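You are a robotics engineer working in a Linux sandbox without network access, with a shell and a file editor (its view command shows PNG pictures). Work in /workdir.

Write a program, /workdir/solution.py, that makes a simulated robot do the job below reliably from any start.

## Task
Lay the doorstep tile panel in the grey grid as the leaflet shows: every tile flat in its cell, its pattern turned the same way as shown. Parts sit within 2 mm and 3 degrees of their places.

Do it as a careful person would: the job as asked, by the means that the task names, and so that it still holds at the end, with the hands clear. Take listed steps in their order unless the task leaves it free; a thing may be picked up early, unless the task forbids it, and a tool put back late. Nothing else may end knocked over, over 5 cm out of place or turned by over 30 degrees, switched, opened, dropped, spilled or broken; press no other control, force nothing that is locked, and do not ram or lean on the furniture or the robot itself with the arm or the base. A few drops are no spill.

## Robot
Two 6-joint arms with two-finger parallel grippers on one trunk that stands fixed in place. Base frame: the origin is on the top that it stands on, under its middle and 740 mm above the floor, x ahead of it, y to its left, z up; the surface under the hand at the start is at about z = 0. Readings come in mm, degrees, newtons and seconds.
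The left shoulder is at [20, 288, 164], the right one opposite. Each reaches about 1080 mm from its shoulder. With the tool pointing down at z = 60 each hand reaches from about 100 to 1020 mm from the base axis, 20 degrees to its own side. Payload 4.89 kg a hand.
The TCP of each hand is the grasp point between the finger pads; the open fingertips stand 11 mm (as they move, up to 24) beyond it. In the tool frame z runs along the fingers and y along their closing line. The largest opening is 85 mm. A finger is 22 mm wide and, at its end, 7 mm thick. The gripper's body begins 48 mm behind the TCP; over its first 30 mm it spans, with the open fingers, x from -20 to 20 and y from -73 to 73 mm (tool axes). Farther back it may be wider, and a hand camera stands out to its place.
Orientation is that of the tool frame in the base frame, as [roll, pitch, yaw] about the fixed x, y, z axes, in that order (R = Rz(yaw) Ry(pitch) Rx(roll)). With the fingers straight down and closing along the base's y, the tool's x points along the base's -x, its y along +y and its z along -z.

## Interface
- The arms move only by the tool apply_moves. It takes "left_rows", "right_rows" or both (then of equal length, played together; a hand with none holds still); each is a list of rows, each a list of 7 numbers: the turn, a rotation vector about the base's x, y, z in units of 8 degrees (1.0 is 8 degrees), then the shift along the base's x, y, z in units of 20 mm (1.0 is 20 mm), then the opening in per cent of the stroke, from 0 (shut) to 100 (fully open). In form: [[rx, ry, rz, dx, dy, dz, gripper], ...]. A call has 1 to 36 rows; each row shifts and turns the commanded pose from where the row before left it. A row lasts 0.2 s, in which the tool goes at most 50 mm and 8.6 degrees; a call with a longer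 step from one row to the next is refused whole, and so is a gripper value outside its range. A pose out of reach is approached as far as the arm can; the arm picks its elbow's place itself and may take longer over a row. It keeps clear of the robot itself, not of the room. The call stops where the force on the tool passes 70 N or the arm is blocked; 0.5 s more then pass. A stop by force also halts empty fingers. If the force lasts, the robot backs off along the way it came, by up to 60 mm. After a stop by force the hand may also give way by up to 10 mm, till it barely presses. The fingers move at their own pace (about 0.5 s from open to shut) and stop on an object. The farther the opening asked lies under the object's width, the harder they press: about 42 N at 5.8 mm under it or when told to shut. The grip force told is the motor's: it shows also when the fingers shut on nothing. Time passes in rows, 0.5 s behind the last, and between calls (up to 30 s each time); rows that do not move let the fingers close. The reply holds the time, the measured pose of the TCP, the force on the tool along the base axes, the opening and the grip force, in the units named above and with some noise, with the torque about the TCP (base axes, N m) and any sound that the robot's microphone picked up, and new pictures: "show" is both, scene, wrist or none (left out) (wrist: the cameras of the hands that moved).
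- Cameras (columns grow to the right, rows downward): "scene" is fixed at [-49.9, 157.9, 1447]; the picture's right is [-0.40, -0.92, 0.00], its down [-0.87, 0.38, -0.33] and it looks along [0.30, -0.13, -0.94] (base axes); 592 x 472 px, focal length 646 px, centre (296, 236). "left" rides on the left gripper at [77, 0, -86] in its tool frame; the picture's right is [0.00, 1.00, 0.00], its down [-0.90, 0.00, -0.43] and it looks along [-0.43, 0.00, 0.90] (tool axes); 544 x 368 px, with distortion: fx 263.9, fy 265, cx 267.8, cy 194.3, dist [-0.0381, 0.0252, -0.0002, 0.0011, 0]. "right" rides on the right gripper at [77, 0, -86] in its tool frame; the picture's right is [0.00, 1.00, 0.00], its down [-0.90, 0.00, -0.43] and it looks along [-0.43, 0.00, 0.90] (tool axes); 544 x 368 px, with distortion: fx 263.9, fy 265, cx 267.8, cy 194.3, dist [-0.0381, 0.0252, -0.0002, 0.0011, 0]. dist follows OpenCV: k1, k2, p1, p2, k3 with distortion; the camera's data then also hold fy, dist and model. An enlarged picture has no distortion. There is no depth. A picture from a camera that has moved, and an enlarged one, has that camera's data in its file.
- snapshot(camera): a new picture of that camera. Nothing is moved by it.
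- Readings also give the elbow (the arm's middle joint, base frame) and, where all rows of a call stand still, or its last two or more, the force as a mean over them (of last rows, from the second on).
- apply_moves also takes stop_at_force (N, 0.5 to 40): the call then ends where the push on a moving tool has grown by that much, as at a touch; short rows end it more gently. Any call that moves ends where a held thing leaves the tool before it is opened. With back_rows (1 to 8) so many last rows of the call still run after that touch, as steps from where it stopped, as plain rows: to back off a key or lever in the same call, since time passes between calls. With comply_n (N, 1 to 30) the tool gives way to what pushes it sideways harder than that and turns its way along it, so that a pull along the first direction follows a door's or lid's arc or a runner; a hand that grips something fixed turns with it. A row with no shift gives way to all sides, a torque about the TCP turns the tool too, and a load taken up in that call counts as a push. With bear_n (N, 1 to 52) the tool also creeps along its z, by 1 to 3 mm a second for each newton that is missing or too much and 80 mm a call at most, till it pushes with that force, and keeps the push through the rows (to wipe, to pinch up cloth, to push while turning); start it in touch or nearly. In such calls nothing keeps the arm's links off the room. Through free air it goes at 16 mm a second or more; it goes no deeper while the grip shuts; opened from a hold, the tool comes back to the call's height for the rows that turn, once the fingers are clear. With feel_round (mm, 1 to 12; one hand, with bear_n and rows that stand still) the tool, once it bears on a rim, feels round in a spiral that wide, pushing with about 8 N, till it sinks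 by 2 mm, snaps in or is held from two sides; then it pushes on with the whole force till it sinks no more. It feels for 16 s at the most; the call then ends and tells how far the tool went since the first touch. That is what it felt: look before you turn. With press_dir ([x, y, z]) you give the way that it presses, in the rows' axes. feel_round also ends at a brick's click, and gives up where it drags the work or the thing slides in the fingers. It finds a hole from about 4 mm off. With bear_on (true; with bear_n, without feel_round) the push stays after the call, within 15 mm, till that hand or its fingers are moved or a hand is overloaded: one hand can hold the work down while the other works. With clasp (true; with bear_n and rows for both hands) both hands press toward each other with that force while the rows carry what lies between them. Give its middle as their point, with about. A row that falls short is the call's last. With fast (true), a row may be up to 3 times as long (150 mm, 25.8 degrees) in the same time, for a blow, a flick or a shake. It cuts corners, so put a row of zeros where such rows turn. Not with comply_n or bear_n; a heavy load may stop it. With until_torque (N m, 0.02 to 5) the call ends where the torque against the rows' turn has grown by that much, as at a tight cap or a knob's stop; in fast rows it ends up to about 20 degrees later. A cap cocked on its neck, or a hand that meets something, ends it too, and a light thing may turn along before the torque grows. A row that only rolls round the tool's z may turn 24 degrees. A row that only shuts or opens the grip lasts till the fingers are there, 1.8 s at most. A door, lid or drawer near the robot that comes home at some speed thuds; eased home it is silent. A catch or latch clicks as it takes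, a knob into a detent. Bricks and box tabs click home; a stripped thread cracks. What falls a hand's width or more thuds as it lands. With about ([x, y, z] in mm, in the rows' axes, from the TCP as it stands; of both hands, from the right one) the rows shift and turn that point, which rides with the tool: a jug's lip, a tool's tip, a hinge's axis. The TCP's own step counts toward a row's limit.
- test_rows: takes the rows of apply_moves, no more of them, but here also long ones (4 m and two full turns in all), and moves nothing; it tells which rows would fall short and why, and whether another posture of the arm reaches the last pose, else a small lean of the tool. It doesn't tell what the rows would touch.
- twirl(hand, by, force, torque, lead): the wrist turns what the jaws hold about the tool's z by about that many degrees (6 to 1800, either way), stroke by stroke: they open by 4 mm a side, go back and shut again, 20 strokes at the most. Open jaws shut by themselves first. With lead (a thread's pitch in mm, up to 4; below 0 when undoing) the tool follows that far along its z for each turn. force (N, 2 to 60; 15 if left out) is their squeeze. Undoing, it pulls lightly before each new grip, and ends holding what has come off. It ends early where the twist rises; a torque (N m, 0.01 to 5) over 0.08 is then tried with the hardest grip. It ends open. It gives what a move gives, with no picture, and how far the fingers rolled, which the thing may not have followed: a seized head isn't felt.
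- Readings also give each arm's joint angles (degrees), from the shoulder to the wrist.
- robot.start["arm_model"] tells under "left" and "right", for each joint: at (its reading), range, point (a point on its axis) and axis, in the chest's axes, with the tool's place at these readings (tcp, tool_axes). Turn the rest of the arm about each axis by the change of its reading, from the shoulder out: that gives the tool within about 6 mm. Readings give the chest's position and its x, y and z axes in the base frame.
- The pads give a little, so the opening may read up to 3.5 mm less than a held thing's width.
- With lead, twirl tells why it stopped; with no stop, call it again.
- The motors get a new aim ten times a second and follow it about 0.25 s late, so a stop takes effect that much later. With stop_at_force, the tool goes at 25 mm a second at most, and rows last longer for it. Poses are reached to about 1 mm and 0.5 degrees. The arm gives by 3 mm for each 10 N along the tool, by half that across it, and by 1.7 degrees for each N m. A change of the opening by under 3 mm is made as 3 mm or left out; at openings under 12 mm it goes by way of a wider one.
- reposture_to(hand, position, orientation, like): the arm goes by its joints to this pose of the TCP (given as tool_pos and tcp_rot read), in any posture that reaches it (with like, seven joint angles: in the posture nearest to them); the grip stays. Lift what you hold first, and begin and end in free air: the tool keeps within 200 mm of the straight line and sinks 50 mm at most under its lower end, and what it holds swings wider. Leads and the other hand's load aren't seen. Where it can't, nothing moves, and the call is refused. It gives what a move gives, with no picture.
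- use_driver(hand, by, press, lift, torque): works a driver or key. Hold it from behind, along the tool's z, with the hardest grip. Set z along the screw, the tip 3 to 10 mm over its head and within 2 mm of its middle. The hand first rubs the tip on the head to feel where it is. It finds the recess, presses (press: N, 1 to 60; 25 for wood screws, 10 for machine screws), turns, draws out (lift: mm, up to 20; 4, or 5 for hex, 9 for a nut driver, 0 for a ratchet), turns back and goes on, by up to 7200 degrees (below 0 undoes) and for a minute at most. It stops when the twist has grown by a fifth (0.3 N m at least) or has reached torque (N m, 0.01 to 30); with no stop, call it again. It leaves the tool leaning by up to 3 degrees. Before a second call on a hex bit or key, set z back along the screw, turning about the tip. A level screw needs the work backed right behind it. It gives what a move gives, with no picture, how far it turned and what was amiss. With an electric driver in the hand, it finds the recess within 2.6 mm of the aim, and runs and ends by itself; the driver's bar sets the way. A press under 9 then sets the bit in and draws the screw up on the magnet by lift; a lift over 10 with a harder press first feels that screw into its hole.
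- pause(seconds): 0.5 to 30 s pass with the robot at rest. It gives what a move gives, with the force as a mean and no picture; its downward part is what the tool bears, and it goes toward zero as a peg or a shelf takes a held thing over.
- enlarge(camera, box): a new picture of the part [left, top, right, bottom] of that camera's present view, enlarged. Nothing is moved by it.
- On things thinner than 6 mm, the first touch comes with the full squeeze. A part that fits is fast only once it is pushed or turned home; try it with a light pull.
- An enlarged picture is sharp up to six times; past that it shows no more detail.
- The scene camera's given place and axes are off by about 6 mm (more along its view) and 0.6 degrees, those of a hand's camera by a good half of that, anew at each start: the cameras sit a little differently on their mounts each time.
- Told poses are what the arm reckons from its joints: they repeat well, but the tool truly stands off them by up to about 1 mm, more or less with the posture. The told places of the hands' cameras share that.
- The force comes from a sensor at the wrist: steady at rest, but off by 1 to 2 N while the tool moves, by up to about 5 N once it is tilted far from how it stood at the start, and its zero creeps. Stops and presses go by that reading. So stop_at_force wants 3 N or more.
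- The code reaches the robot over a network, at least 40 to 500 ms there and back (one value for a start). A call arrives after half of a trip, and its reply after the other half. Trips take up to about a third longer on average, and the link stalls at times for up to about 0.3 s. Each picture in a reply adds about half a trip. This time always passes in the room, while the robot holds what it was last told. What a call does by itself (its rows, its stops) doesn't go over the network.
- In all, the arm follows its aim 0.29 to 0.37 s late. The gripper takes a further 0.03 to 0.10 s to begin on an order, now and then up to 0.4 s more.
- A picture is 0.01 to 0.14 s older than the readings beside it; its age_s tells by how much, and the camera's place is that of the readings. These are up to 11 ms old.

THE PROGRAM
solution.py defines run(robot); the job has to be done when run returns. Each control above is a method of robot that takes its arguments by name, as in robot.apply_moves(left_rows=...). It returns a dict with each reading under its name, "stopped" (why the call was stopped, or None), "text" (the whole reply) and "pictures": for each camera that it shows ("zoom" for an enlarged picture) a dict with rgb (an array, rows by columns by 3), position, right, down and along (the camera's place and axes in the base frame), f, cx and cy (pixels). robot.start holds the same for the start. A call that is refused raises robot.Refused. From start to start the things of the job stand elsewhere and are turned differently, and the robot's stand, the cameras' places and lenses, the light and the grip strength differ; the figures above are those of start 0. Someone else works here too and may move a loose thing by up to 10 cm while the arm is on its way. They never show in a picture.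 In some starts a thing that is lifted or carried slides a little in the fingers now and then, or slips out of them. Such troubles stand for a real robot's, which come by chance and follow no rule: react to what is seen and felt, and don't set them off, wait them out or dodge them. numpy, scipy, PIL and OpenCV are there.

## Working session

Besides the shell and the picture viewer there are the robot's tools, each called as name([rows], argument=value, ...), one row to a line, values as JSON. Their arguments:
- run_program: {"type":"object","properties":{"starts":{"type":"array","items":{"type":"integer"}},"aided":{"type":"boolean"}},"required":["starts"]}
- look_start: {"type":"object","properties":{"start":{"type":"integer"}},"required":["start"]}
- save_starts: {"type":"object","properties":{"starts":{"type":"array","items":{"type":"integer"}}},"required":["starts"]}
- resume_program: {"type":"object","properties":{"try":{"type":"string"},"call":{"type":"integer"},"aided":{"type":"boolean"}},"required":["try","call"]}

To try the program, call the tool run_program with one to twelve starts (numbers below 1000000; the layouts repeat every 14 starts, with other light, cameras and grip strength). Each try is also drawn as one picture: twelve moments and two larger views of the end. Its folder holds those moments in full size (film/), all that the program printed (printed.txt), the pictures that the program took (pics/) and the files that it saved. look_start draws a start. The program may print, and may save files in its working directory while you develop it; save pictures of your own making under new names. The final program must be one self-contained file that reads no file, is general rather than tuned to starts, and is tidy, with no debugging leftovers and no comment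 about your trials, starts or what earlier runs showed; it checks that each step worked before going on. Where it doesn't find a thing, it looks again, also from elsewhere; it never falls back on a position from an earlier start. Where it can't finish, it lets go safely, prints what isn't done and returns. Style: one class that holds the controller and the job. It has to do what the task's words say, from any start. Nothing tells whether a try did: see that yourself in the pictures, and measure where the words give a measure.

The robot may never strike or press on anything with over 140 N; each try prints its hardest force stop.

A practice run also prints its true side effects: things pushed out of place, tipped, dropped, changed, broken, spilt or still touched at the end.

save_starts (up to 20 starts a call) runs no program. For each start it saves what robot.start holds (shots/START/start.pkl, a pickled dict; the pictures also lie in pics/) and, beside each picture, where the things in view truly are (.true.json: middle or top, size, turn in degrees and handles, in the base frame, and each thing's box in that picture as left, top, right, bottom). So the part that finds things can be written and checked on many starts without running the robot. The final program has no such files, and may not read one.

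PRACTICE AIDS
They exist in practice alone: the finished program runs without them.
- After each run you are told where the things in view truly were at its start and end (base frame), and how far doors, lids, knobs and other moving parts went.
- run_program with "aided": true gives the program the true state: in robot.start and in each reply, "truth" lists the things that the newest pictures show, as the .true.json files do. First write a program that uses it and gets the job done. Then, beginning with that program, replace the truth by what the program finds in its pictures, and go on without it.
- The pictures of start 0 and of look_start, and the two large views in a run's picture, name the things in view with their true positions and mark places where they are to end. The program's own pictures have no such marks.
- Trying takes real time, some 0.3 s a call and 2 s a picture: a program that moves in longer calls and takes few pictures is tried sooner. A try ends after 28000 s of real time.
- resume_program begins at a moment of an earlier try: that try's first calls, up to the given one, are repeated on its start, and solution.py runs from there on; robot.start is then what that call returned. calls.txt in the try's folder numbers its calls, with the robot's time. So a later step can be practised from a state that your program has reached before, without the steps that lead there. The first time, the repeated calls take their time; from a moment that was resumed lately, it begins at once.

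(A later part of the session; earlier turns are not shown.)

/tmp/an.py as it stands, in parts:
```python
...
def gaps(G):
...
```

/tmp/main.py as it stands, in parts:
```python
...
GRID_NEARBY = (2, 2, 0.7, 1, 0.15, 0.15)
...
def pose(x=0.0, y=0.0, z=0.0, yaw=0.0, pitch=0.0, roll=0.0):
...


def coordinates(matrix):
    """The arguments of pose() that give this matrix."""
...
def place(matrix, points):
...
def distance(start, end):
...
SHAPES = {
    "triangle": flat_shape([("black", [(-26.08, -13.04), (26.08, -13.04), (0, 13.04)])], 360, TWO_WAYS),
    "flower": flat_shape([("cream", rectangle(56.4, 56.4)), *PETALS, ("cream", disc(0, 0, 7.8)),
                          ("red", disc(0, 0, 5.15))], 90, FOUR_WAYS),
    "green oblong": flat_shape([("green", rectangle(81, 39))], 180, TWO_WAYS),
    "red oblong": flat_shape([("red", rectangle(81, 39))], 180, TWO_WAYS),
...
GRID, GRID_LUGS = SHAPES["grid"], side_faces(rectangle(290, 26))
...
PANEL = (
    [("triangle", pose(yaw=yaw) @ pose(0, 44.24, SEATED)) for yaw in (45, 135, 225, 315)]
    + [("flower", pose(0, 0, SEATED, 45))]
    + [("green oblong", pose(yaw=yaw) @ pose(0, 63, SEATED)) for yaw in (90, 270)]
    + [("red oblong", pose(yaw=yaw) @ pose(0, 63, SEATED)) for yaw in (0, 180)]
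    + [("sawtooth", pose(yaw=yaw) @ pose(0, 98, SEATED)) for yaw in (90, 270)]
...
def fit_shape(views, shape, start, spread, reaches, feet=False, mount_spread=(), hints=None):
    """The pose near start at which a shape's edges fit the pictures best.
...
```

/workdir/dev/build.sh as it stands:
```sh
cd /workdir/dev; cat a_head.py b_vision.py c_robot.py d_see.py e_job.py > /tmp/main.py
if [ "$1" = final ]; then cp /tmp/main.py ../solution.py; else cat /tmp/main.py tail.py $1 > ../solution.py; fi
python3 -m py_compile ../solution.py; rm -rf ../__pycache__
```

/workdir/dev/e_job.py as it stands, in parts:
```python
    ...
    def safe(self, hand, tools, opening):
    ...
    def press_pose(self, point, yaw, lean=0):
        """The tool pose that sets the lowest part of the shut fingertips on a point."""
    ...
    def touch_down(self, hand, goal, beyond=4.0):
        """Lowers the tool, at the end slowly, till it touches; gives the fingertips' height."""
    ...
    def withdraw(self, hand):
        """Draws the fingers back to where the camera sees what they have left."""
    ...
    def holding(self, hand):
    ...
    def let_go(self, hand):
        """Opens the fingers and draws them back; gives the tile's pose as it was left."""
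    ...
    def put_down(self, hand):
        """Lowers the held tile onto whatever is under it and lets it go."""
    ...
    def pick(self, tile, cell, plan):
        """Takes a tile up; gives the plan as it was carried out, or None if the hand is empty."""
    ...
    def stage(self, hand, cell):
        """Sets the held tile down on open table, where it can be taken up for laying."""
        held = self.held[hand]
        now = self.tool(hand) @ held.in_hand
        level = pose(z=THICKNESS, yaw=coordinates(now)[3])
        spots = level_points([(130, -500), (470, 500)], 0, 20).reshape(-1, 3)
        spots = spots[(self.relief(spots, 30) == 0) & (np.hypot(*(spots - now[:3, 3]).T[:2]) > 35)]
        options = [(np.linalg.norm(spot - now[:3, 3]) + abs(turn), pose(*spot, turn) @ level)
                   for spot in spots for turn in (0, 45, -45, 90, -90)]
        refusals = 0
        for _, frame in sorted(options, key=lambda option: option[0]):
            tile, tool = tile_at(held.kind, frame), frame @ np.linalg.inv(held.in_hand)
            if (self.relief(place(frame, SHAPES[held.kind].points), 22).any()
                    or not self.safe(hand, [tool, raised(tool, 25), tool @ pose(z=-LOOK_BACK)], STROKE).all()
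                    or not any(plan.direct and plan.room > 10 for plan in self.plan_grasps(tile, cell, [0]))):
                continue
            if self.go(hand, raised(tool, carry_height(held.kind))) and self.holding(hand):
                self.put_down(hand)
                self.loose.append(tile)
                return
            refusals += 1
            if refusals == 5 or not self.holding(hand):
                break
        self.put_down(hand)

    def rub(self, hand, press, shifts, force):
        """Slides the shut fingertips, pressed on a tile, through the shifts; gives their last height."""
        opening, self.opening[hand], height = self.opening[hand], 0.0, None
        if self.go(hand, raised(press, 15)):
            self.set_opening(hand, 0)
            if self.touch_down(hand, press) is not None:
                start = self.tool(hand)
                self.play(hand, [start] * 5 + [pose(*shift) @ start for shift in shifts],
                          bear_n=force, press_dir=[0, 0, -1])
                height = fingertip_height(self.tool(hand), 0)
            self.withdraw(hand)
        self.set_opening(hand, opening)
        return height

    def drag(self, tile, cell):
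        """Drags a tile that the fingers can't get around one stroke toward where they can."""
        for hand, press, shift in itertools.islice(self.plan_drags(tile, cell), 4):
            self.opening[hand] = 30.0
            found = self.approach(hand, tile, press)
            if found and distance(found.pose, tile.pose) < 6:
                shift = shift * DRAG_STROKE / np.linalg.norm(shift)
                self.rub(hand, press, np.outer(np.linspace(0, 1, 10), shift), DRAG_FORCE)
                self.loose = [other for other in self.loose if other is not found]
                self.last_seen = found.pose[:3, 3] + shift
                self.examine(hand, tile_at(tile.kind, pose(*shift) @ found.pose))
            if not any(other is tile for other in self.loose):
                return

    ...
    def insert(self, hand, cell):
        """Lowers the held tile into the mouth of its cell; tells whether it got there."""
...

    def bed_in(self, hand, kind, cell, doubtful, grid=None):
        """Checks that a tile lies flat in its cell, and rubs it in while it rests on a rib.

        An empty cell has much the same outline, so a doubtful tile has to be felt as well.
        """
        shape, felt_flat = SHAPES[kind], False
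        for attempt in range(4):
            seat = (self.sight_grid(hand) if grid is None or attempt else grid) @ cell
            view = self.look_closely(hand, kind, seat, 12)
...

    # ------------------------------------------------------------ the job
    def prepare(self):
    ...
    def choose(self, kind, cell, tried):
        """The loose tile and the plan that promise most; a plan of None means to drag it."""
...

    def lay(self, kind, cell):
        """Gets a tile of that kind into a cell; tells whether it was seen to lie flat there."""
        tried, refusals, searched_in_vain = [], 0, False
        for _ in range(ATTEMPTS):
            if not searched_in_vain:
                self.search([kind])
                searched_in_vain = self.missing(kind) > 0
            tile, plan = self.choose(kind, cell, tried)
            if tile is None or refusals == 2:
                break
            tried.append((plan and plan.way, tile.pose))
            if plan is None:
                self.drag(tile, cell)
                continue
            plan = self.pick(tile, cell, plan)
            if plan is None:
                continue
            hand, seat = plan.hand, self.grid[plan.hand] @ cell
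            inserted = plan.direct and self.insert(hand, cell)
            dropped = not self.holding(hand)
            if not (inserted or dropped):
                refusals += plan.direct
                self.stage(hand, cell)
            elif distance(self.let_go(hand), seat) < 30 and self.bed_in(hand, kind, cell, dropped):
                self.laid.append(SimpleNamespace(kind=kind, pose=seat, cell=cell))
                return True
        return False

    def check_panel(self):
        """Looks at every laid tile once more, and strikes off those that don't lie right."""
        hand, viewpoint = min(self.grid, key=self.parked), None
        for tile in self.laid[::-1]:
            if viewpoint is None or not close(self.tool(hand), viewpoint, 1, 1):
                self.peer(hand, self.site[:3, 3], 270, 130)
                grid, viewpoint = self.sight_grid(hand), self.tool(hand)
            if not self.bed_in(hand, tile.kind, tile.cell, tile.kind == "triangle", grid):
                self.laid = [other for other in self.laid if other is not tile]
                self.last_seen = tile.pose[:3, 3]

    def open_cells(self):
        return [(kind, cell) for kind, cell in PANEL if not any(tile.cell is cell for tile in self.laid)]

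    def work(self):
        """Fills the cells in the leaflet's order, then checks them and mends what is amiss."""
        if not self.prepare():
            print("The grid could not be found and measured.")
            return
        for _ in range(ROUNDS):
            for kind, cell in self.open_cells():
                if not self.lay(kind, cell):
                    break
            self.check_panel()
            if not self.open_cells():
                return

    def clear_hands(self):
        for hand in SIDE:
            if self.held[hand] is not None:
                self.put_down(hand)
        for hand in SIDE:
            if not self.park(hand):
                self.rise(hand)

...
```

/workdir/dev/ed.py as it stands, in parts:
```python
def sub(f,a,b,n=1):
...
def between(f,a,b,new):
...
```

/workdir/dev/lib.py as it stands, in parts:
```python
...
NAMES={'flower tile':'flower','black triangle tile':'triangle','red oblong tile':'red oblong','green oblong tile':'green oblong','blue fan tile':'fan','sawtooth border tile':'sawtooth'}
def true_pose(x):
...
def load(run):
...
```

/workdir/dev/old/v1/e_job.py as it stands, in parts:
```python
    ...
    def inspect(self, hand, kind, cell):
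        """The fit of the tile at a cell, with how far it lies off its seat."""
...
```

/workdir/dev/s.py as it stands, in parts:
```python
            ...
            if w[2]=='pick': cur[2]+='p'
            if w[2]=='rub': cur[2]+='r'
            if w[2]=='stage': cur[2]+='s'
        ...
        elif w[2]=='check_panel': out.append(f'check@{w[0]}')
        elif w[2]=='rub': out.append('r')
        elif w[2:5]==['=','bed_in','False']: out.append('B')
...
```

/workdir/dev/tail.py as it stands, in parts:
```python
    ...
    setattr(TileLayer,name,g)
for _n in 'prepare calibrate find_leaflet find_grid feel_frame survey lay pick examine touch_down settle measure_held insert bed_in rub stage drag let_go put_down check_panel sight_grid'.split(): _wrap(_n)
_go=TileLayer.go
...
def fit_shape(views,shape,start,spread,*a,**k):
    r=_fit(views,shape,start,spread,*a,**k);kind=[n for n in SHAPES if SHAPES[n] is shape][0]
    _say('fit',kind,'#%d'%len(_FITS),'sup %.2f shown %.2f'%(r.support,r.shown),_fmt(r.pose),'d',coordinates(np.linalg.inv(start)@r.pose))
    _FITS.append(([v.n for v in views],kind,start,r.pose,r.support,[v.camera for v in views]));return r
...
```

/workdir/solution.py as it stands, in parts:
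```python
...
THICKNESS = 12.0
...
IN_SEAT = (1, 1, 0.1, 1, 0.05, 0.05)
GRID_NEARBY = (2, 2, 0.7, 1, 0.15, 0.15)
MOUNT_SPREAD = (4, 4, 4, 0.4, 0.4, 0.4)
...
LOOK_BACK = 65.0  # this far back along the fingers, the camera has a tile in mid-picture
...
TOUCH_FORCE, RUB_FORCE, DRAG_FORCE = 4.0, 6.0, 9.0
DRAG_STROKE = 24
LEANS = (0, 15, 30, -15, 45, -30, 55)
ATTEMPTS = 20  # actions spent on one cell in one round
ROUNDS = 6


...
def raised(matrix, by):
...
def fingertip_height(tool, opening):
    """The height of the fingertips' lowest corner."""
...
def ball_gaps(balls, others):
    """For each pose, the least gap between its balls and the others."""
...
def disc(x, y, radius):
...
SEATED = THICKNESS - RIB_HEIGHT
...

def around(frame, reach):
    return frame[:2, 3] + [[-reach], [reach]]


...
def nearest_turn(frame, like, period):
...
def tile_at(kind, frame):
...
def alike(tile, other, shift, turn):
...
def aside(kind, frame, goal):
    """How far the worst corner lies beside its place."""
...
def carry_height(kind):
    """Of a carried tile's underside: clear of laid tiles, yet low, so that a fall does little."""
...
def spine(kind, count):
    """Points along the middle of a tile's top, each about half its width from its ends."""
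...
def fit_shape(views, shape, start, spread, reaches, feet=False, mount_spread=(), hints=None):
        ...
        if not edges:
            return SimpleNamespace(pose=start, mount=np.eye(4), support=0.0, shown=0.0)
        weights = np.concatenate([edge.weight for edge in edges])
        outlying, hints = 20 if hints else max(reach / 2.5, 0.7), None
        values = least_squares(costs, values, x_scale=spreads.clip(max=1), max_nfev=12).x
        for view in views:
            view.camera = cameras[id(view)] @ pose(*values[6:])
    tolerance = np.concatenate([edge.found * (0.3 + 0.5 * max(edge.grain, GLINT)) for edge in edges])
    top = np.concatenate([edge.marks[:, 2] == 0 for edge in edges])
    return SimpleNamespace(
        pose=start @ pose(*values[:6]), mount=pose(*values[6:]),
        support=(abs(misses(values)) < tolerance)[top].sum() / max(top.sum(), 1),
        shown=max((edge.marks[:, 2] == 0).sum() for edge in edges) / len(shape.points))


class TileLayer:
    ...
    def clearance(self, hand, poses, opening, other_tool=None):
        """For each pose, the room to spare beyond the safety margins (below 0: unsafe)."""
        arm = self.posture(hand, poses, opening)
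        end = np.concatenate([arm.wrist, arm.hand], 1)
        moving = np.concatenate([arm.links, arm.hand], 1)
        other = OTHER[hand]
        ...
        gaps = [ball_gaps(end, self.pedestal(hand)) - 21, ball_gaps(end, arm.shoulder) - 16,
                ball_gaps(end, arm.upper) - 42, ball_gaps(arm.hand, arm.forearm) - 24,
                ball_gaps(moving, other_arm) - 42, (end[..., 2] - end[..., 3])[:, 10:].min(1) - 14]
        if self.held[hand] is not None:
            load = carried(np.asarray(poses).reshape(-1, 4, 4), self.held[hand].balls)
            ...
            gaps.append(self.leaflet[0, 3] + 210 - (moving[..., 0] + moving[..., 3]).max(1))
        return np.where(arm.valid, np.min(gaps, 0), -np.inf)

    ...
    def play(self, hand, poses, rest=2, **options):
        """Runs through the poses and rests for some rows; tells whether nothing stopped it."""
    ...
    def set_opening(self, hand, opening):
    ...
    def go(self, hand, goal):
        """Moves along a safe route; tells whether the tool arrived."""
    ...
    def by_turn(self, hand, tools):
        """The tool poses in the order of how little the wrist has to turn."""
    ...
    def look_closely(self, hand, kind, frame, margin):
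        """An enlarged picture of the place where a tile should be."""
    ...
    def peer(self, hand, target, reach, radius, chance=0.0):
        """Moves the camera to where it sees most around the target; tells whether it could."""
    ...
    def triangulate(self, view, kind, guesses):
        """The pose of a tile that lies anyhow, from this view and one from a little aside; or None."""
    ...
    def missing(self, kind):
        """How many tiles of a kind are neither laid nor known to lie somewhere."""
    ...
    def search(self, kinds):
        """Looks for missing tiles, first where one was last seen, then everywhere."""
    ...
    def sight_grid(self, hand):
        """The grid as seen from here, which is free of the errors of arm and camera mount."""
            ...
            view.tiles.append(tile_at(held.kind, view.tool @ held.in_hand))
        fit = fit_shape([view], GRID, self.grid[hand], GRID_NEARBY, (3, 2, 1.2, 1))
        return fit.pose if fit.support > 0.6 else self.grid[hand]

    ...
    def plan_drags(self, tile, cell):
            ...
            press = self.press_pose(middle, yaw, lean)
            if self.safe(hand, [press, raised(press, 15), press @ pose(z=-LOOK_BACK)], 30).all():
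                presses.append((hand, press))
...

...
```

View /tmp/a.png

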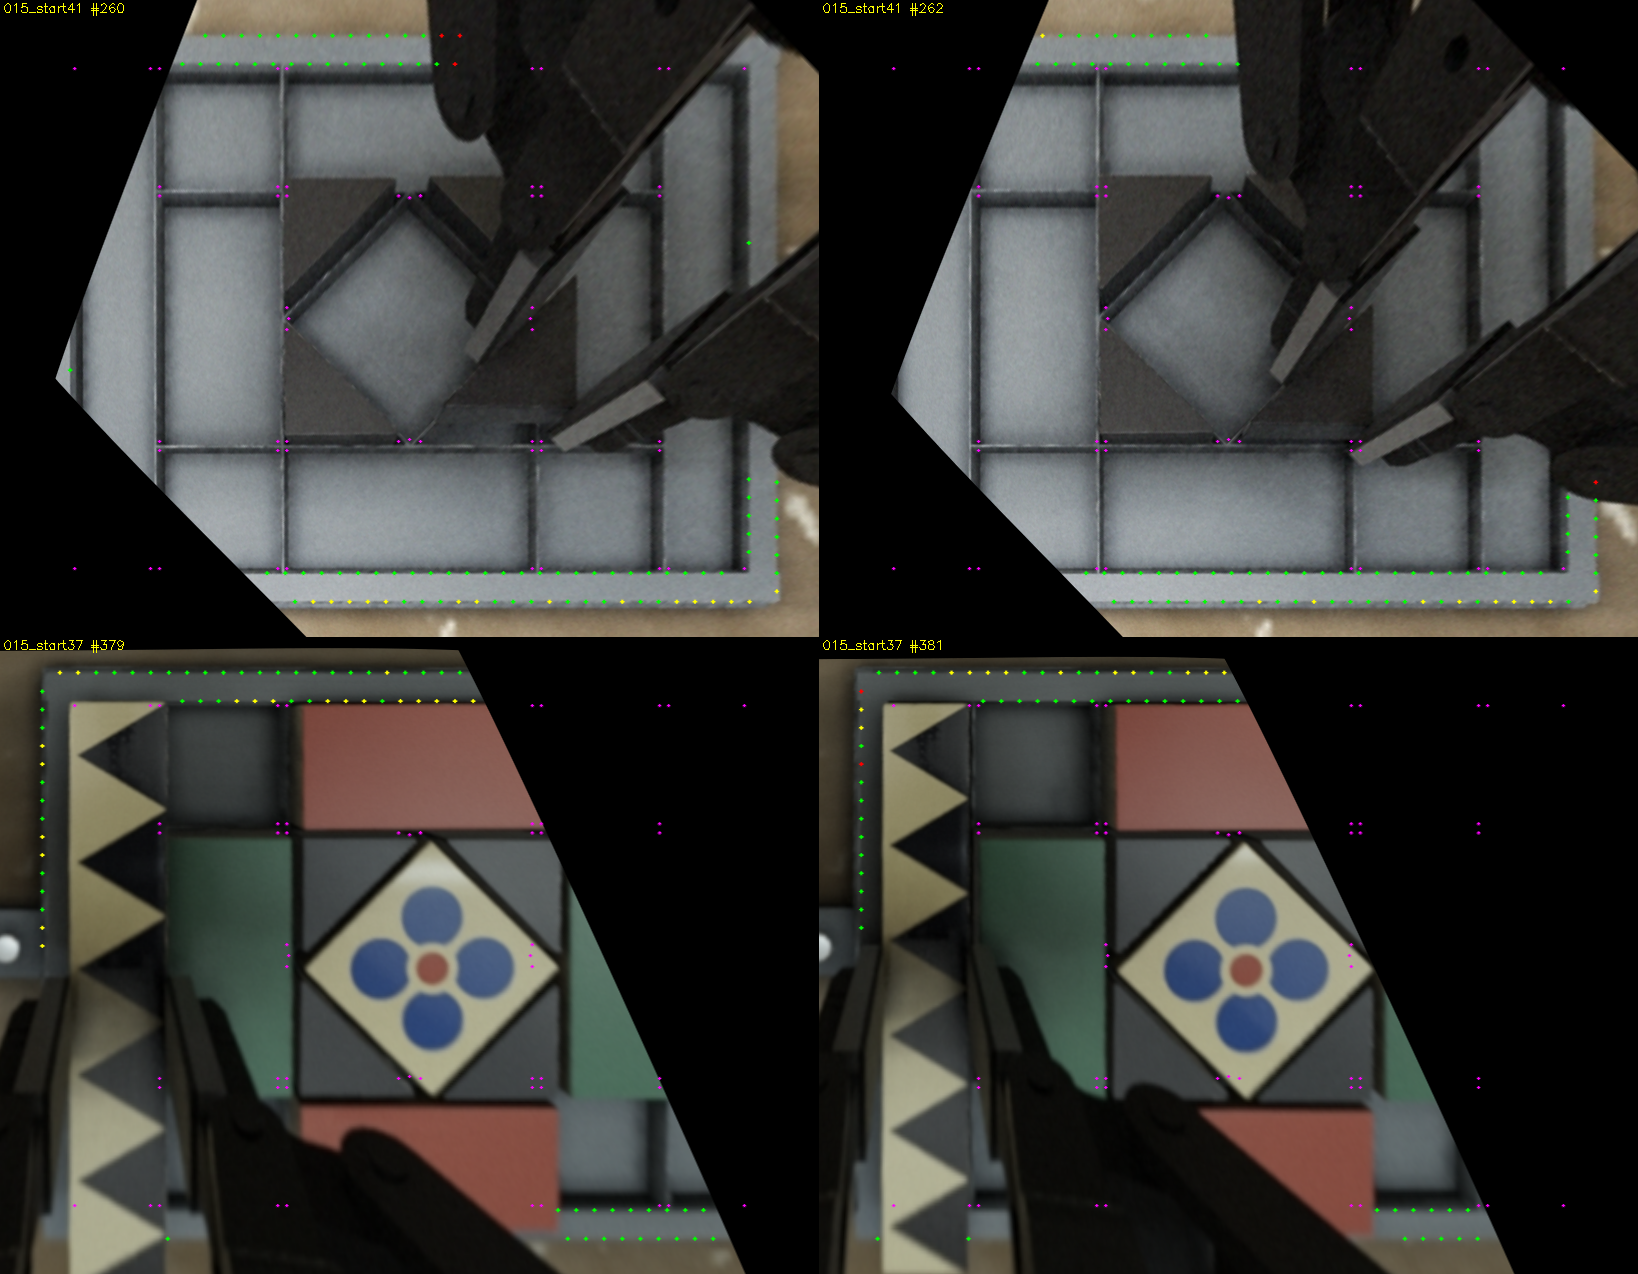

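```bash
cd /workdir/dev; cat > /tmp/ev_prep.py <<'E'
exec(open('/workdir/dev/lib.py').read())
CEN={0:(320,-10),1:(320,-10),10:(320,-10),2:(320,-110),4:(320,-110),6:(320,-110),3:(270,40),9:(270,40),12:(270,40),5:(320,40),8:(320,40),11:(320,40),7:(320,90),13:(320,90)}
out=[]
for f in sorted(glob.glob('/workdir/runs/01[25]*/log.txt')):
    run=f.split('/')[3];s=int(run.split('start')[1])
    try: V,F,S=load(run)
    except Exception as e: print(run,e);continue
    cur=None
    for l in open(f):
        w=l.split()
        if len(w)<4: continue
        if w[2]=='insert':
            c=[float(x) for x in l.split('[')[1].split(']')[0].split()];cur=dict(run=run,call=int(w[0]),hand=w[3],cell=pose(*c),cen=CEN[s%14],fits=[])
        if cur and w[2]=='fit':
            vs,kind,start,P,sup,cams=F[int([x for x in w if x[0]=='#'][0][1:])];v=V.V[vs[0]];v.camera=cams[0]
            cur['fits'].append((v,kind,start,P,sup))
        if cur and w[2:4]==['=','insert']:
            if len(cur['fits'])==4: out.append(cur)
            cur=None
pickle.dump(out,open('/tmp/ins.pkl','wb'));print(len(out))
E
python3 /tmp/ev_prep.py
cat > /tmp/ev.py <<'E'
exec(open('/workdir/dev/lib.py').read())
D=pickle.load(open('/tmp/ins.pkl','rb'))
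def comp(tiles,every,tri=False):
    parts=[(GRID,np.eye(4),1)]+[(SHAPES[k],c,every) for k,c in tiles if tri or k!='triangle']
    return SimpleNamespace(**{**vars(GRID),'spacing':SP,'points':np.concatenate([place(c,s.points[::n]) for s,c,n in parts]),
      'normals':np.concatenate([s.normals[::n]@c[:3,:3].T for s,c,n in parts]),'leaves':np.concatenate([s.leaves[::n] for s,c,n in parts])})
res={}
for d in D:
    prev={}
    for j in (0,2):
        v,_,start,P,sup=d['fits'][j];v=SimpleNamespace(**{**vars(v),'image':cv2.imdecode(v.image,1).astype(np.float32)})
        v2,kind,_,H,_=d['fits'][j+1]
        T=[true_pose(x)[1] for x in v2.truth if NAMES.get(x['name'])==kind];T=min(T,key=lambda t:distance(t,H))
        G=pose(*d['cen'],11,coordinates(start)[3]);true=(T[:2,3]-(G@d['cell'])[:2,3])
        if kind=='triangle':
            x=min([x for x in v2.truth if NAMES.get(x['name'])==kind],key=lambda x:distance(true_pose(x)[1],H))
        laid=[min(PANEL,key=lambda p:distance(start@p[1],t.pose)) for t in v.tiles[:-1]]
        fits={'old':P}
        for name,every,SP,spread in (('c3',3,4,GRID_NEARBY),('c3t',3,4,(1.2,1.2,.4,.3,.1,.1)),('c1t',1,2.5,(1.2,1.2,.4,.3,.1,.1)),('c6t',6,4,(1.2,1.2,.4,.3,.1,.1)),('c3tt',3,4,(1,1,.1,.1,.02,.02))):
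            fits[name]=fit_shape([v],comp(laid,every),start,spread,(3,2,1.2,1)).pose
        for n,Q in fits.items():
            e=H[:2,3]-(Q@d['cell'])[:2,3]-true
            res.setdefault(n,[]).append([j,len(laid),*e,coordinates(Q)[3]-coordinates(start)[3]])
pickle.dump(res,open('/tmp/ev.pkl','wb'))
for n,r in res.items():
    r=np.array(r);s=n.ljust(6)
    for lo,hi in((0,3),(4,4),(5,8),(9,10),(11,15)):
        m=(r[:,1]>=lo)&(r[:,1]<=hi);a=r[m];av=(a[::2]+a[1::2])/2
        s+=f' |{lo}-{hi} rms {np.sqrt((a[:,2:4]**2).mean(0))} max {abs(a[:,2:4]).max():.1f} pair {np.sqrt(((a[::2]-a[1::2])[:,2:4]**2).mean()):.2f}'
    print(s)
E
time python3 /tmp/ev.py
```

```text
136
old    |0-3 rms [0.69 0.83] max 2.1 pair 0.59 |4-4 rms [0.35 0.38] max 0.7 pair 0.37 |5-8 rms [0.44 0.65] max 1.4 pair 0.44 |9-10 rms [0.71 1.19] max 2.2 pair 0.75 |11-15 rms [0.75 0.83] max 1.9 pair 0.58
c3     |0-3 rms [0.69 0.83] max 2.1 pair 0.59 |4-4 rms [0.34 0.38] max 0.7 pair 0.38 |5-8 rms [0.47 0.56] max 1.6 pair 0.41 |9-10 rms [0.71 0.4 ] max 1.9 pair 0.38 |11-15 rms [0.46 0.61] max 1.3 pair 0.40
c3t    |0-3 rms [0.7 0.8] max 1.9 pair 0.53 |4-4 rms [0.34 0.38] max 0.7 pair 0.37 |5-8 rms [0.47 0.56] max 1.6 pair 0.41 |9-10 rms [0.7  0.39] max 1.9 pair 0.38 |11-15 rms [0.45 0.61] max 1.3 pair 0.40
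c1t    |0-3 rms [0.7 0.8] max 1.9 pair 0.54 |4-4 rms [0.34 0.38] max 0.7 pair 0.37 |5-8 rms [0.51 0.57] max 1.6 pair 0.40 |9-10 rms [0.72 0.46] max 2.1 pair 0.43 |11-15 rms [0.47 0.62] max 1.2 pair 0.39
c6t    |0-3 rms [0.7 0.8] max 1.9 pair 0.53 |4-4 rms [0.34 0.38] max 0.7 pair 0.37 |5-8 rms [0.46 0.55] max 1.5 pair 0.41 |9-10 rms [0.69 0.42] max 1.8 pair 0.42 |11-15 rms [0.44 0.6 ] max 1.2 pair 0.41
c3tt   |0-3 rms [0.7  0.77] max 1.9 pair 0.47 |4-4 rms [0.35 0.42] max 0.8 pair 0.37 |5-8 rms [0.46 0.56] max 1.6 pair 0.40 |9-10 rms [0.71 0.36] max 2.0 pair 0.38 |11-15 rms [0.44 0.6 ] max 1.2 pair 0.39
real	1m16.612s
user	1m30.064s
sys	0m0.953s
```

```bash
cd /workdir/dev; cat > /tmp/ev2.py <<'E'
exec(open('/workdir/dev/lib.py').read())
D=pickle.load(open('/tmp/ins.pkl','rb'));res=pickle.load(open('/tmp/ev.pkl','rb'))
r=np.array(res['c3t']);o={}
for i,d in enumerate(D):
    e=r[2*i:2*i+2,2:4].mean(0);v,kind,_,H,_=d['fits'][3]
    x=min([x for x in v.truth if NAMES.get(x['name'])==kind],key=lambda x:distance(true_pose(x)[1],H))
    tool=v.tool;a=e@tool[:2,:2];b=e@H[:2,:2]
    o.setdefault(kind,[]).append([*a,*b,H[2,3]-x['centre'][2]-6,d['fits'][2][3][2,3]-11,int(d['run'][-2:]),d['hand']=='left'])
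for k,a in o.items():
    a=np.array(a);print(k.ljust(13),len(a),'tool mean',a[:,:2].mean(0),'sd',a[:,:2].std(0),'tile mean',a[:,2:4].mean(0),'sd',a[:,2:4].std(0),'z',a[:,4:6].mean(0),a[:,4:6].std(0))
print(np.array(o['sawtooth']))
E
python3 /tmp/ev2.py
```

```text
triangle      58 tool mean [-0.11 -0.09] sd [0.48 0.85] tile mean [-0.01 -0.8 ] sd [0.5  0.29] z [0.12 0.48] [0.38 0.33]
flower        8 tool mean [0.26 0.02] sd [0.32 0.14] tile mean [-0.01  0.06] sd [0.37 0.23] z [0.59 0.46] [0.42 0.27]
green oblong  16 tool mean [-0.08 -0.16] sd [0.54 0.3 ] tile mean [-0.2   0.04] sd [0.51 0.34] z [0.32 0.49] [0.54 0.5 ]
red oblong    16 tool mean [ 0.16 -0.06] sd [0.62 0.27] tile mean [ 0.1  -0.07] sd [0.63 0.26] z [0.46 0.6 ] [0.37 0.39]
sawtooth      14 tool mean [-0.13 -0.09] sd [0.67 0.33] tile mean [0.07 0.2 ] sd [0.68 0.28] z [0.91 0.37] [0.44 0.5 ]
fan           24 tool mean [ 0.09 -0.03] sd [0.54 0.45] tile mean [-0.18  0.28] sd [0.4  0.48] z [0.33 0.22] [0.41 0.61]
[[ 0.63  0.15 -0.63  0.16  0.39  0.96 14.    1.  ]
 [-0.12 -0.36 -0.12  0.36  0.6   0.16 14.    0.  ]
 [ 0.45 -0.   -0.45 -0.    1.71  1.03 19.    0.  ]
 [-1.74 -0.36  1.74 -0.34  1.54  1.06 21.    1.  ]
 [ 0.46 -0.25  0.47  0.24  0.94  0.76 29.    1.  ]
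 [-0.46 -0.49 -0.46  0.49  0.89  1.03 29.    0.  ]
 [-0.73 -0.14  0.73 -0.14  1.53  0.18 35.    1.  ]
 [-0.19  0.31  0.19  0.31  1.16  0.46 35.    0.  ]
 [-0.4   0.66  0.4   0.66  0.58  0.13 37.    1.  ]
 [-0.53 -0.08  0.53 -0.08  0.59  0.03 37.    1.  ]
 [ 0.19  0.04  0.19 -0.04  1.33 -0.54 40.    0.  ]
 [-0.1  -0.6  -0.1   0.6   0.59 -0.16 40.    1.  ]
 [-0.36 -0.35 -0.36  0.35  0.32  0.06 41.    1.  ]
 [ 1.1   0.19 -1.1   0.19  0.63  0.01 41.    0.  ]]
```

```bash
cd /workdir/dev; cat > /tmp/e1.py <<'E'
exec(open('ed.py').read())
sub(h,'GRID_NEARBY = (2, 2, 0.7, 1, 0.15, 0.15)','GRID_NEARBY = (1.2, 1.2, 0.4, 0.3, 0.1, 0.1)')
sub(h,'''ROUNDS = 6
''','''FRUITLESS_ROUNDS = 3
FELT_FLAT = (-2.5, 0.1)  # where a seated tile's top is felt, from where it should be
''')
sub(h,'''def around(frame, reach):''','''def panel_shape(laid):
    """The grid with the laid tiles, whose edges are clearer than its own unless they are black."""
    tiles = [(SHAPES[tile.kind], tile.cell) for tile in laid if tile.kind != "triangle"]
    marks = [(GRID.points, GRID.normals, GRID.leaves)]
    marks += [(place(cell, shape.points[::3]), shape.normals[::3] @ cell[:3, :3].T, shape.leaves[::3])
              for shape, cell in tiles]
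    points, normals, leaves = map(np.concatenate, zip(*marks))
    return SimpleNamespace(**{**vars(GRID), "points": points, "normals": normals, "leaves": leaves, "spacing": 4})


def around(frame, reach):''')
sub(b,'edge.marks[:, 2] == 0 for edge in edges])','edge.marks[:, 2] >= 0 for edge in edges])')
sub(b,'(edge.marks[:, 2] == 0).sum()','(edge.marks[:, 2] >= 0).sum()')
sub(c,'''                ball_gaps(moving, other_arm) - 42, (end[..., 2] - end[..., 3])[:, 10:].min(1) - 14]
''','''                ball_gaps(moving, other_arm) - 42]
''')
sub(c,'''        return np.where(arm.valid, np.min(gaps, 0), -np.inf)''','''        over_table = (end[..., 2] - end[..., 3])[:, 10:].min(1) - 14
        gaps.append(np.where(over_table > 0, np.inf, over_table))
        return np.where(arm.valid, np.min(gaps, 0), -np.inf)''')
sub(d,'fit_shape([view], GRID, self.grid[hand], GRID_NEARBY','fit_shape([view], panel_shape(self.laid), self.grid[hand], GRID_NEARBY')
sub(e,'''            if self.go(hand, raised(tool, carry_height(held.kind))) and self.holding(hand):
                self.put_down(hand)
                self.loose.append(tile)
                return
            refusals += 1
            if refusals == 5 or not self.holding(hand):
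                break
        self.put_down(hand)
''','''            refusals += 1
            if self.go(hand, raised(tool, carry_height(held.kind))) or refusals == 5 or not self.holding(hand):
                break
        kept = self.holding(hand)
        self.loose += [tile_at(held.kind, self.put_down(hand))] * kept
''')
between(e,'    def rub(self','    def drag(self','''    def rub(self, hand, press, shifts, force, unless_under=0.0):
        """Feels for a tile with the shut fingertips and, pressed on it, slides through the shifts.

        Gives the last height of the fingertips, or None if they met nothing.
        """
        opening, self.opening[hand], height = self.opening[hand], 0.0, None
        if self.go(hand, raised(press, 15)):
            self.set_opening(hand, 0)
            height = self.touch_down(hand, press, fingertip_height(press, 0) - THICKNESS + 3)
            if height is not None and height > unless_under:
                start = self.tool(hand)
                self.play(hand, [start] * 5 + [pose(*shift) @ start for shift in shifts],
                          bear_n=force, press_dir=[0, 0, -1])
                height = fingertip_height(self.tool(hand), 0)
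            self.withdraw(hand)
        self.set_opening(hand, opening)
        return height

''')
between(e,'    def bed_in(self','    # ------------------------------------------------------------ the job','''    def inspect(self, hand, kind, seat):
        """A close view of a cell, and how well it shows its tile lying flat there (0 to 1)."""
        view = self.look_closely(hand, kind, seat, 12)
        view.tiles = []
        fit = fit_shape([view], SHAPES[kind], seat, IN_SEAT, (2, 1.2, 1))
        return view, fit.support * (fit.shown > 0.5 and aside(kind, fit.pose, seat) < 1.6)

    def press_home(self, hand, kind, frame, seat, radius):
        """Presses on a tile and, if it stands too high, rubs it toward its seat and round in circles.

        Tells whether it is then felt at the height of a seated tile; gives None if nothing is felt.
        """
        points = spine(kind, 3) + SHAPES[kind].corners.mean(0) / 2
        misses = (place(seat, points) - place(frame, points)) * (1, 1, 0)
        askew = np.linalg.norm(misses[0] - misses[2]) > 1.5
        spot = np.linalg.norm(misses, axis=1).argmax() if askew else 1
        presses = np.array([self.press_pose(place(frame, points[spot]), yaw) for yaw in range(0, 360, 45)])
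        presses = self.by_turn(hand, presses[self.safe(hand, presses, 30)])
        circles = np.c_[np.tile(disc(0, 0, radius)[::6], (2, 1)), np.zeros(16)]
        shifts = np.r_[np.outer(np.linspace(0, 1, 6), misses[spot]), misses[spot] + circles, [misses[spot]]]
        low, high = self.grid[hand][2, 3] + SEATED + np.array(FELT_FLAT)
        height = self.rub(hand, presses[0], shifts, RUB_FORCE, high) if presses else None
        return None if height is None or height < low else height < high and spot == 1

    def bed_in(self, hand, kind, cell):
        """Beds a tile in its cell; tells whether it is both felt and seen to lie right."""
        felt_flat = False
        for radius in (1.5, 2.5, 1.5, 3.5, 2.5):
            seat = self.sight_grid(hand) @ cell
            view, likeness = self.inspect(hand, kind, seat)
            if felt_flat and likeness > 0.6:
                return True
            frame = None if likeness > 0.9 else self.triangulate(view, kind, [raised(seat, 3)])
            frame = seat if frame is None else nearest_turn(frame, seat, SHAPES[kind].period)
            felt_flat = self.press_home(hand, kind, frame if aside(kind, frame, seat) < 12 else seat, seat, radius)
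            if felt_flat is None:
                break
            if felt_flat and (likeness > 0.9 or kind == "triangle"):
                return True
        return False

''')
between(e,'    def lay(self','    def open_cells','''    def lay(self, kind, cell):
        """Gets a tile of that kind into a cell; tells whether it was found to lie right there."""
        tried, refusals, searched_in_vain = [], 0, False
        for _ in range(ATTEMPTS):
            if not searched_in_vain:
                self.search([kind])
                searched_in_vain = self.missing(kind) > 0
            tile, plan = self.choose(kind, cell, tried)
            if tile is None or refusals == 2:
                break
            tried.append((plan and plan.way, tile.pose))
            if len(tried) == 1 and alike(tile, tile_at(kind, self.site @ cell), 8, 15):
                self.loose = [other for other in self.loose if other is not tile]
                if self.mend(min(self.grid, key=self.parked), kind, cell):
                    return True
            elif plan is None:
                self.drag(tile, cell)
            elif plan := self.pick(tile, cell, plan):
                hand = plan.hand
                if not (plan.direct and self.insert(hand, cell)) and self.holding(hand):
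                    refusals += plan.direct
                    self.stage(hand, cell)
                elif distance(self.let_go(hand), self.site @ cell) < 30 and self.bed_in(hand, kind, cell):
                    return True
        return False

    def mend(self, hand, kind, cell):
        """Goes to a tile that lies about in its cell and beds it in; tells whether that worked."""
        self.last_seen = (self.site @ cell)[:3, 3]
        return self.peer(hand, self.last_seen, 190, SHAPES[kind].radius) and self.bed_in(hand, kind, cell)

    def check_panel(self):
        """Looks at every laid tile once more, feels the doubtful ones and strikes off the wrong ones."""
        hand = min(self.grid, key=self.parked)
        self.peer(hand, self.site[:3, 3], 270, 130)
        grid = self.sight_grid(hand)
        doubtful = [tile for tile in self.laid
                    if tile.kind == "triangle" or self.inspect(hand, tile.kind, grid @ tile.cell)[1] < 0.8]
        for tile in doubtful:
            if not self.mend(hand, tile.kind, tile.cell):
                self.laid = [other for other in self.laid if other is not tile]

''')
between(e,'        for _ in range(ROUNDS):','    def clear_hands','''        most, fruitless = 0, 0
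        while self.open_cells() and fruitless < FRUITLESS_ROUNDS:
            for kind, cell in self.open_cells():
                if not self.lay(kind, cell):
                    break
                self.laid.append(SimpleNamespace(kind=kind, pose=self.site @ cell, cell=cell))
            self.check_panel()
            fruitless += len(self.laid) <= most
            most = max(most, len(self.laid))

''')
sub('tail.py',"kind=[n for n in SHAPES if SHAPES[n] is shape][0]","kind=([n for n in SHAPES if SHAPES[n] is shape]+['grid'])[0]")
sub('tail.py',"insert bed_in rub","insert bed_in press_home mend rub")
E
cat ed.py; python3 /tmp/e1.py && sh build.sh && python3 -c "import ast;ast.parse(open('/workdir/solution.py').read())"; sed -n '/def rub/,/def drag/p;/def stage/,/def rub/p' e_job.py
```

```text
def sub(f,a,b,n=1):
    s=open(f).read(); assert s.count(a)>=1,(f,a); open(f,'w').write(s.replace(a,b,n))
def between(f,a,b,new):
    s=open(f).read(); i=s.index(a); j=s.index(b,i); open(f,'w').write(s[:i]+new+s[j:])
h,b,c,d,e='a_head.py','b_vision.py','c_robot.py','d_see.py','e_job.py'
    def stage(self, hand, cell):
        """Sets the held tile down on open table, where it can be taken up for laying."""
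        held = self.held[hand]
        now = self.tool(hand) @ held.in_hand
        level = pose(z=THICKNESS, yaw=coordinates(now)[3])
        spots = level_points([(130, -500), (470, 500)], 0, 20).reshape(-1, 3)
        spots = spots[(self.relief(spots, 30) == 0) & (np.hypot(*(spots - now[:3, 3]).T[:2]) > 35)]
        options = [(np.linalg.norm(spot - now[:3, 3]) + abs(turn), pose(*spot, turn) @ level)
                   for spot in spots for turn in (0, 45, -45, 90, -90)]
        refusals = 0
        for _, frame in sorted(options, key=lambda option: option[0]):
            tile, tool = tile_at(held.kind, frame), frame @ np.linalg.inv(held.in_hand)
            if (self.relief(place(frame, SHAPES[held.kind].points), 22).any()
                    or not self.safe(hand, [tool, raised(tool, 25), tool @ pose(z=-LOOK_BACK)], STROKE).all()
                    or not any(plan.direct and plan.room > 10 for plan in self.plan_grasps(tile, cell, [0]))):
                continue
            refusals += 1
            if self.go(hand, raised(tool, carry_height(held.kind))) or refusals == 5 or not self.holding(hand):
                break
        kept = self.holding(hand)
        self.loose += [tile_at(held.kind, self.put_down(hand))] * kept

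    def rub(self, hand, press, shifts, force, unless_under=0.0):
    def rub(self, hand, press, shifts, force, unless_under=0.0):
        """Feels for a tile with the shut fingertips and, pressed on it, slides through the shifts.

        Gives the last height of the fingertips, or None if they met nothing.
        """
        opening, self.opening[hand], height = self.opening[hand], 0.0, None
        if self.go(hand, raised(press, 15)):
            self.set_opening(hand, 0)
            height = self.touch_down(hand, press, fingertip_height(press, 0) - THICKNESS + 3)
            if height is not None and height > unless_under:
                start = self.tool(hand)
                self.play(hand, [start] * 5 + [pose(*shift) @ start for shift in shifts],
                          bear_n=force, press_dir=[0, 0, -1])
                height = fingertip_height(self.tool(hand), 0)
            self.withdraw(hand)
        self.set_opening(hand, opening)
        return height

    def drag(self, tile, cell):
```

```bash
cd /workdir/dev; cat > /tmp/e1.py <<'E'
exec(open('ed.py').read())
sub(e,'''        if self.go(hand, raised(press, 15)):
            self.set_opening(hand, 0)''','''        if self.go(hand, raised(press, 25)):
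            self.set_opening(hand, 0)''')
sub(e,"[press, raised(press, 15), press @ pose(z=-LOOK_BACK)], 30)","[press, raised(press, 25), press @ pose(z=-LOOK_BACK)], 30)")
between(e,'    def press_home(self','    # ------------------------------------------------------------ the job','''    def press_home(self, hand, kind, frame, seat, radius, by_an_end=False):
        """Presses on a tile and, if it stands too high, rubs it toward its seat and round in circles.

        Tells whether its middle is then as low as a seated tile's; gives None if the cell holds no tile.
        """
        points = spine(kind, 3) + SHAPES[kind].corners.mean(0) / 2
        misses = (place(seat, points) - place(frame, points)) * (1, 1, 0)
        askew = by_an_end and np.linalg.norm(misses[0] - misses[2]) > 1.5
        spot = np.linalg.norm(misses, axis=1).argmax() if askew else 1
        presses = np.array([self.press_pose(place(frame, points[spot]), yaw) for yaw in range(0, 360, 45)])
        presses = self.by_turn(hand, presses[self.safe(hand, presses, 30)])
        circles = np.c_[np.tile(disc(0, 0, radius)[::6], (2, 1)), np.zeros(16)]
        shifts = np.r_[np.outer(np.linspace(0, 1, 6), misses[spot]), misses[spot] + circles, [misses[spot]]]
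        low, high = self.grid[hand][2, 3] + SEATED + np.array(FELT_FLAT)
        height = self.rub(hand, presses[0], shifts, RUB_FORCE, high) if presses else None
        if height is None or not low < height < low + THICKNESS:
            return None
        return height < high and not askew

    def bed_in(self, hand, kind, cell):
        """Beds a tile in its cell; tells whether it is both felt and seen to lie right."""
        felt_flat = False
        for attempt, radius in enumerate(RUB_CIRCLES):
            seat = self.sight_grid(hand) @ cell
            view, likeness = self.inspect(hand, kind, seat)
            if felt_flat and likeness > 0.6:
                return True
            frame = None if likeness > 0.9 else self.triangulate(view, kind, [raised(seat, 3)])
            frame = seat if frame is None else nearest_turn(frame, seat, SHAPES[kind].period)
            if aside(kind, frame, seat) > 12:
                frame = seat
            felt_flat = self.press_home(hand, kind, frame, seat, radius, attempt % 2 == 1)
            if felt_flat is None:
                break
            if felt_flat and (likeness > 0.9 or kind == "triangle"):  # it fits its cell in one way only
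                return True
        return False

''')
sub(e,'''            if not self.mend(hand, tile.kind, tile.cell):
                self.laid''','''            seat = grid @ tile.cell
            felt_flat = tile.kind == "triangle" and self.press_home(hand, tile.kind, seat, seat, RUB_CIRCLES[0])
            if not (felt_flat or self.mend(hand, tile.kind, tile.cell)):
                self.laid''')
sub(h,'DRAG_STROKE = 24\n','DRAG_STROKE = 24\nRUB_CIRCLES = (1.5, 1.5, 2.5, 2.5, 3.5, 1.5)\n')
sub('s.py',"if w[2]=='rub': cur[2]+='r'","if w[2]=='press_home': cur[2]+='r'\n            if w[2:4]==['=','touch_down'] and cur[2][-1:]=='r' and w[4]!='None' and float(w[4])>19: cur[2]+='^'")
sub('s.py',"(p|psp)","(pr|pspr)")
sub('s.py',"elif w[2]=='rub': out.append('r')","elif w[2]=='mend': out.append('m')")
E
python3 /tmp/e1.py && sh build.sh && python3 -c "import ast;ast.parse(open('/workdir/solution.py').read())"; python3 plan_test.py 2 4
```

```text
2 trian:15 | flowe:30 | green:30 | fan:30
4 trian:30 | flowe:15 | red o:15 | sawto:15 | sawto:15 | fan:30
```

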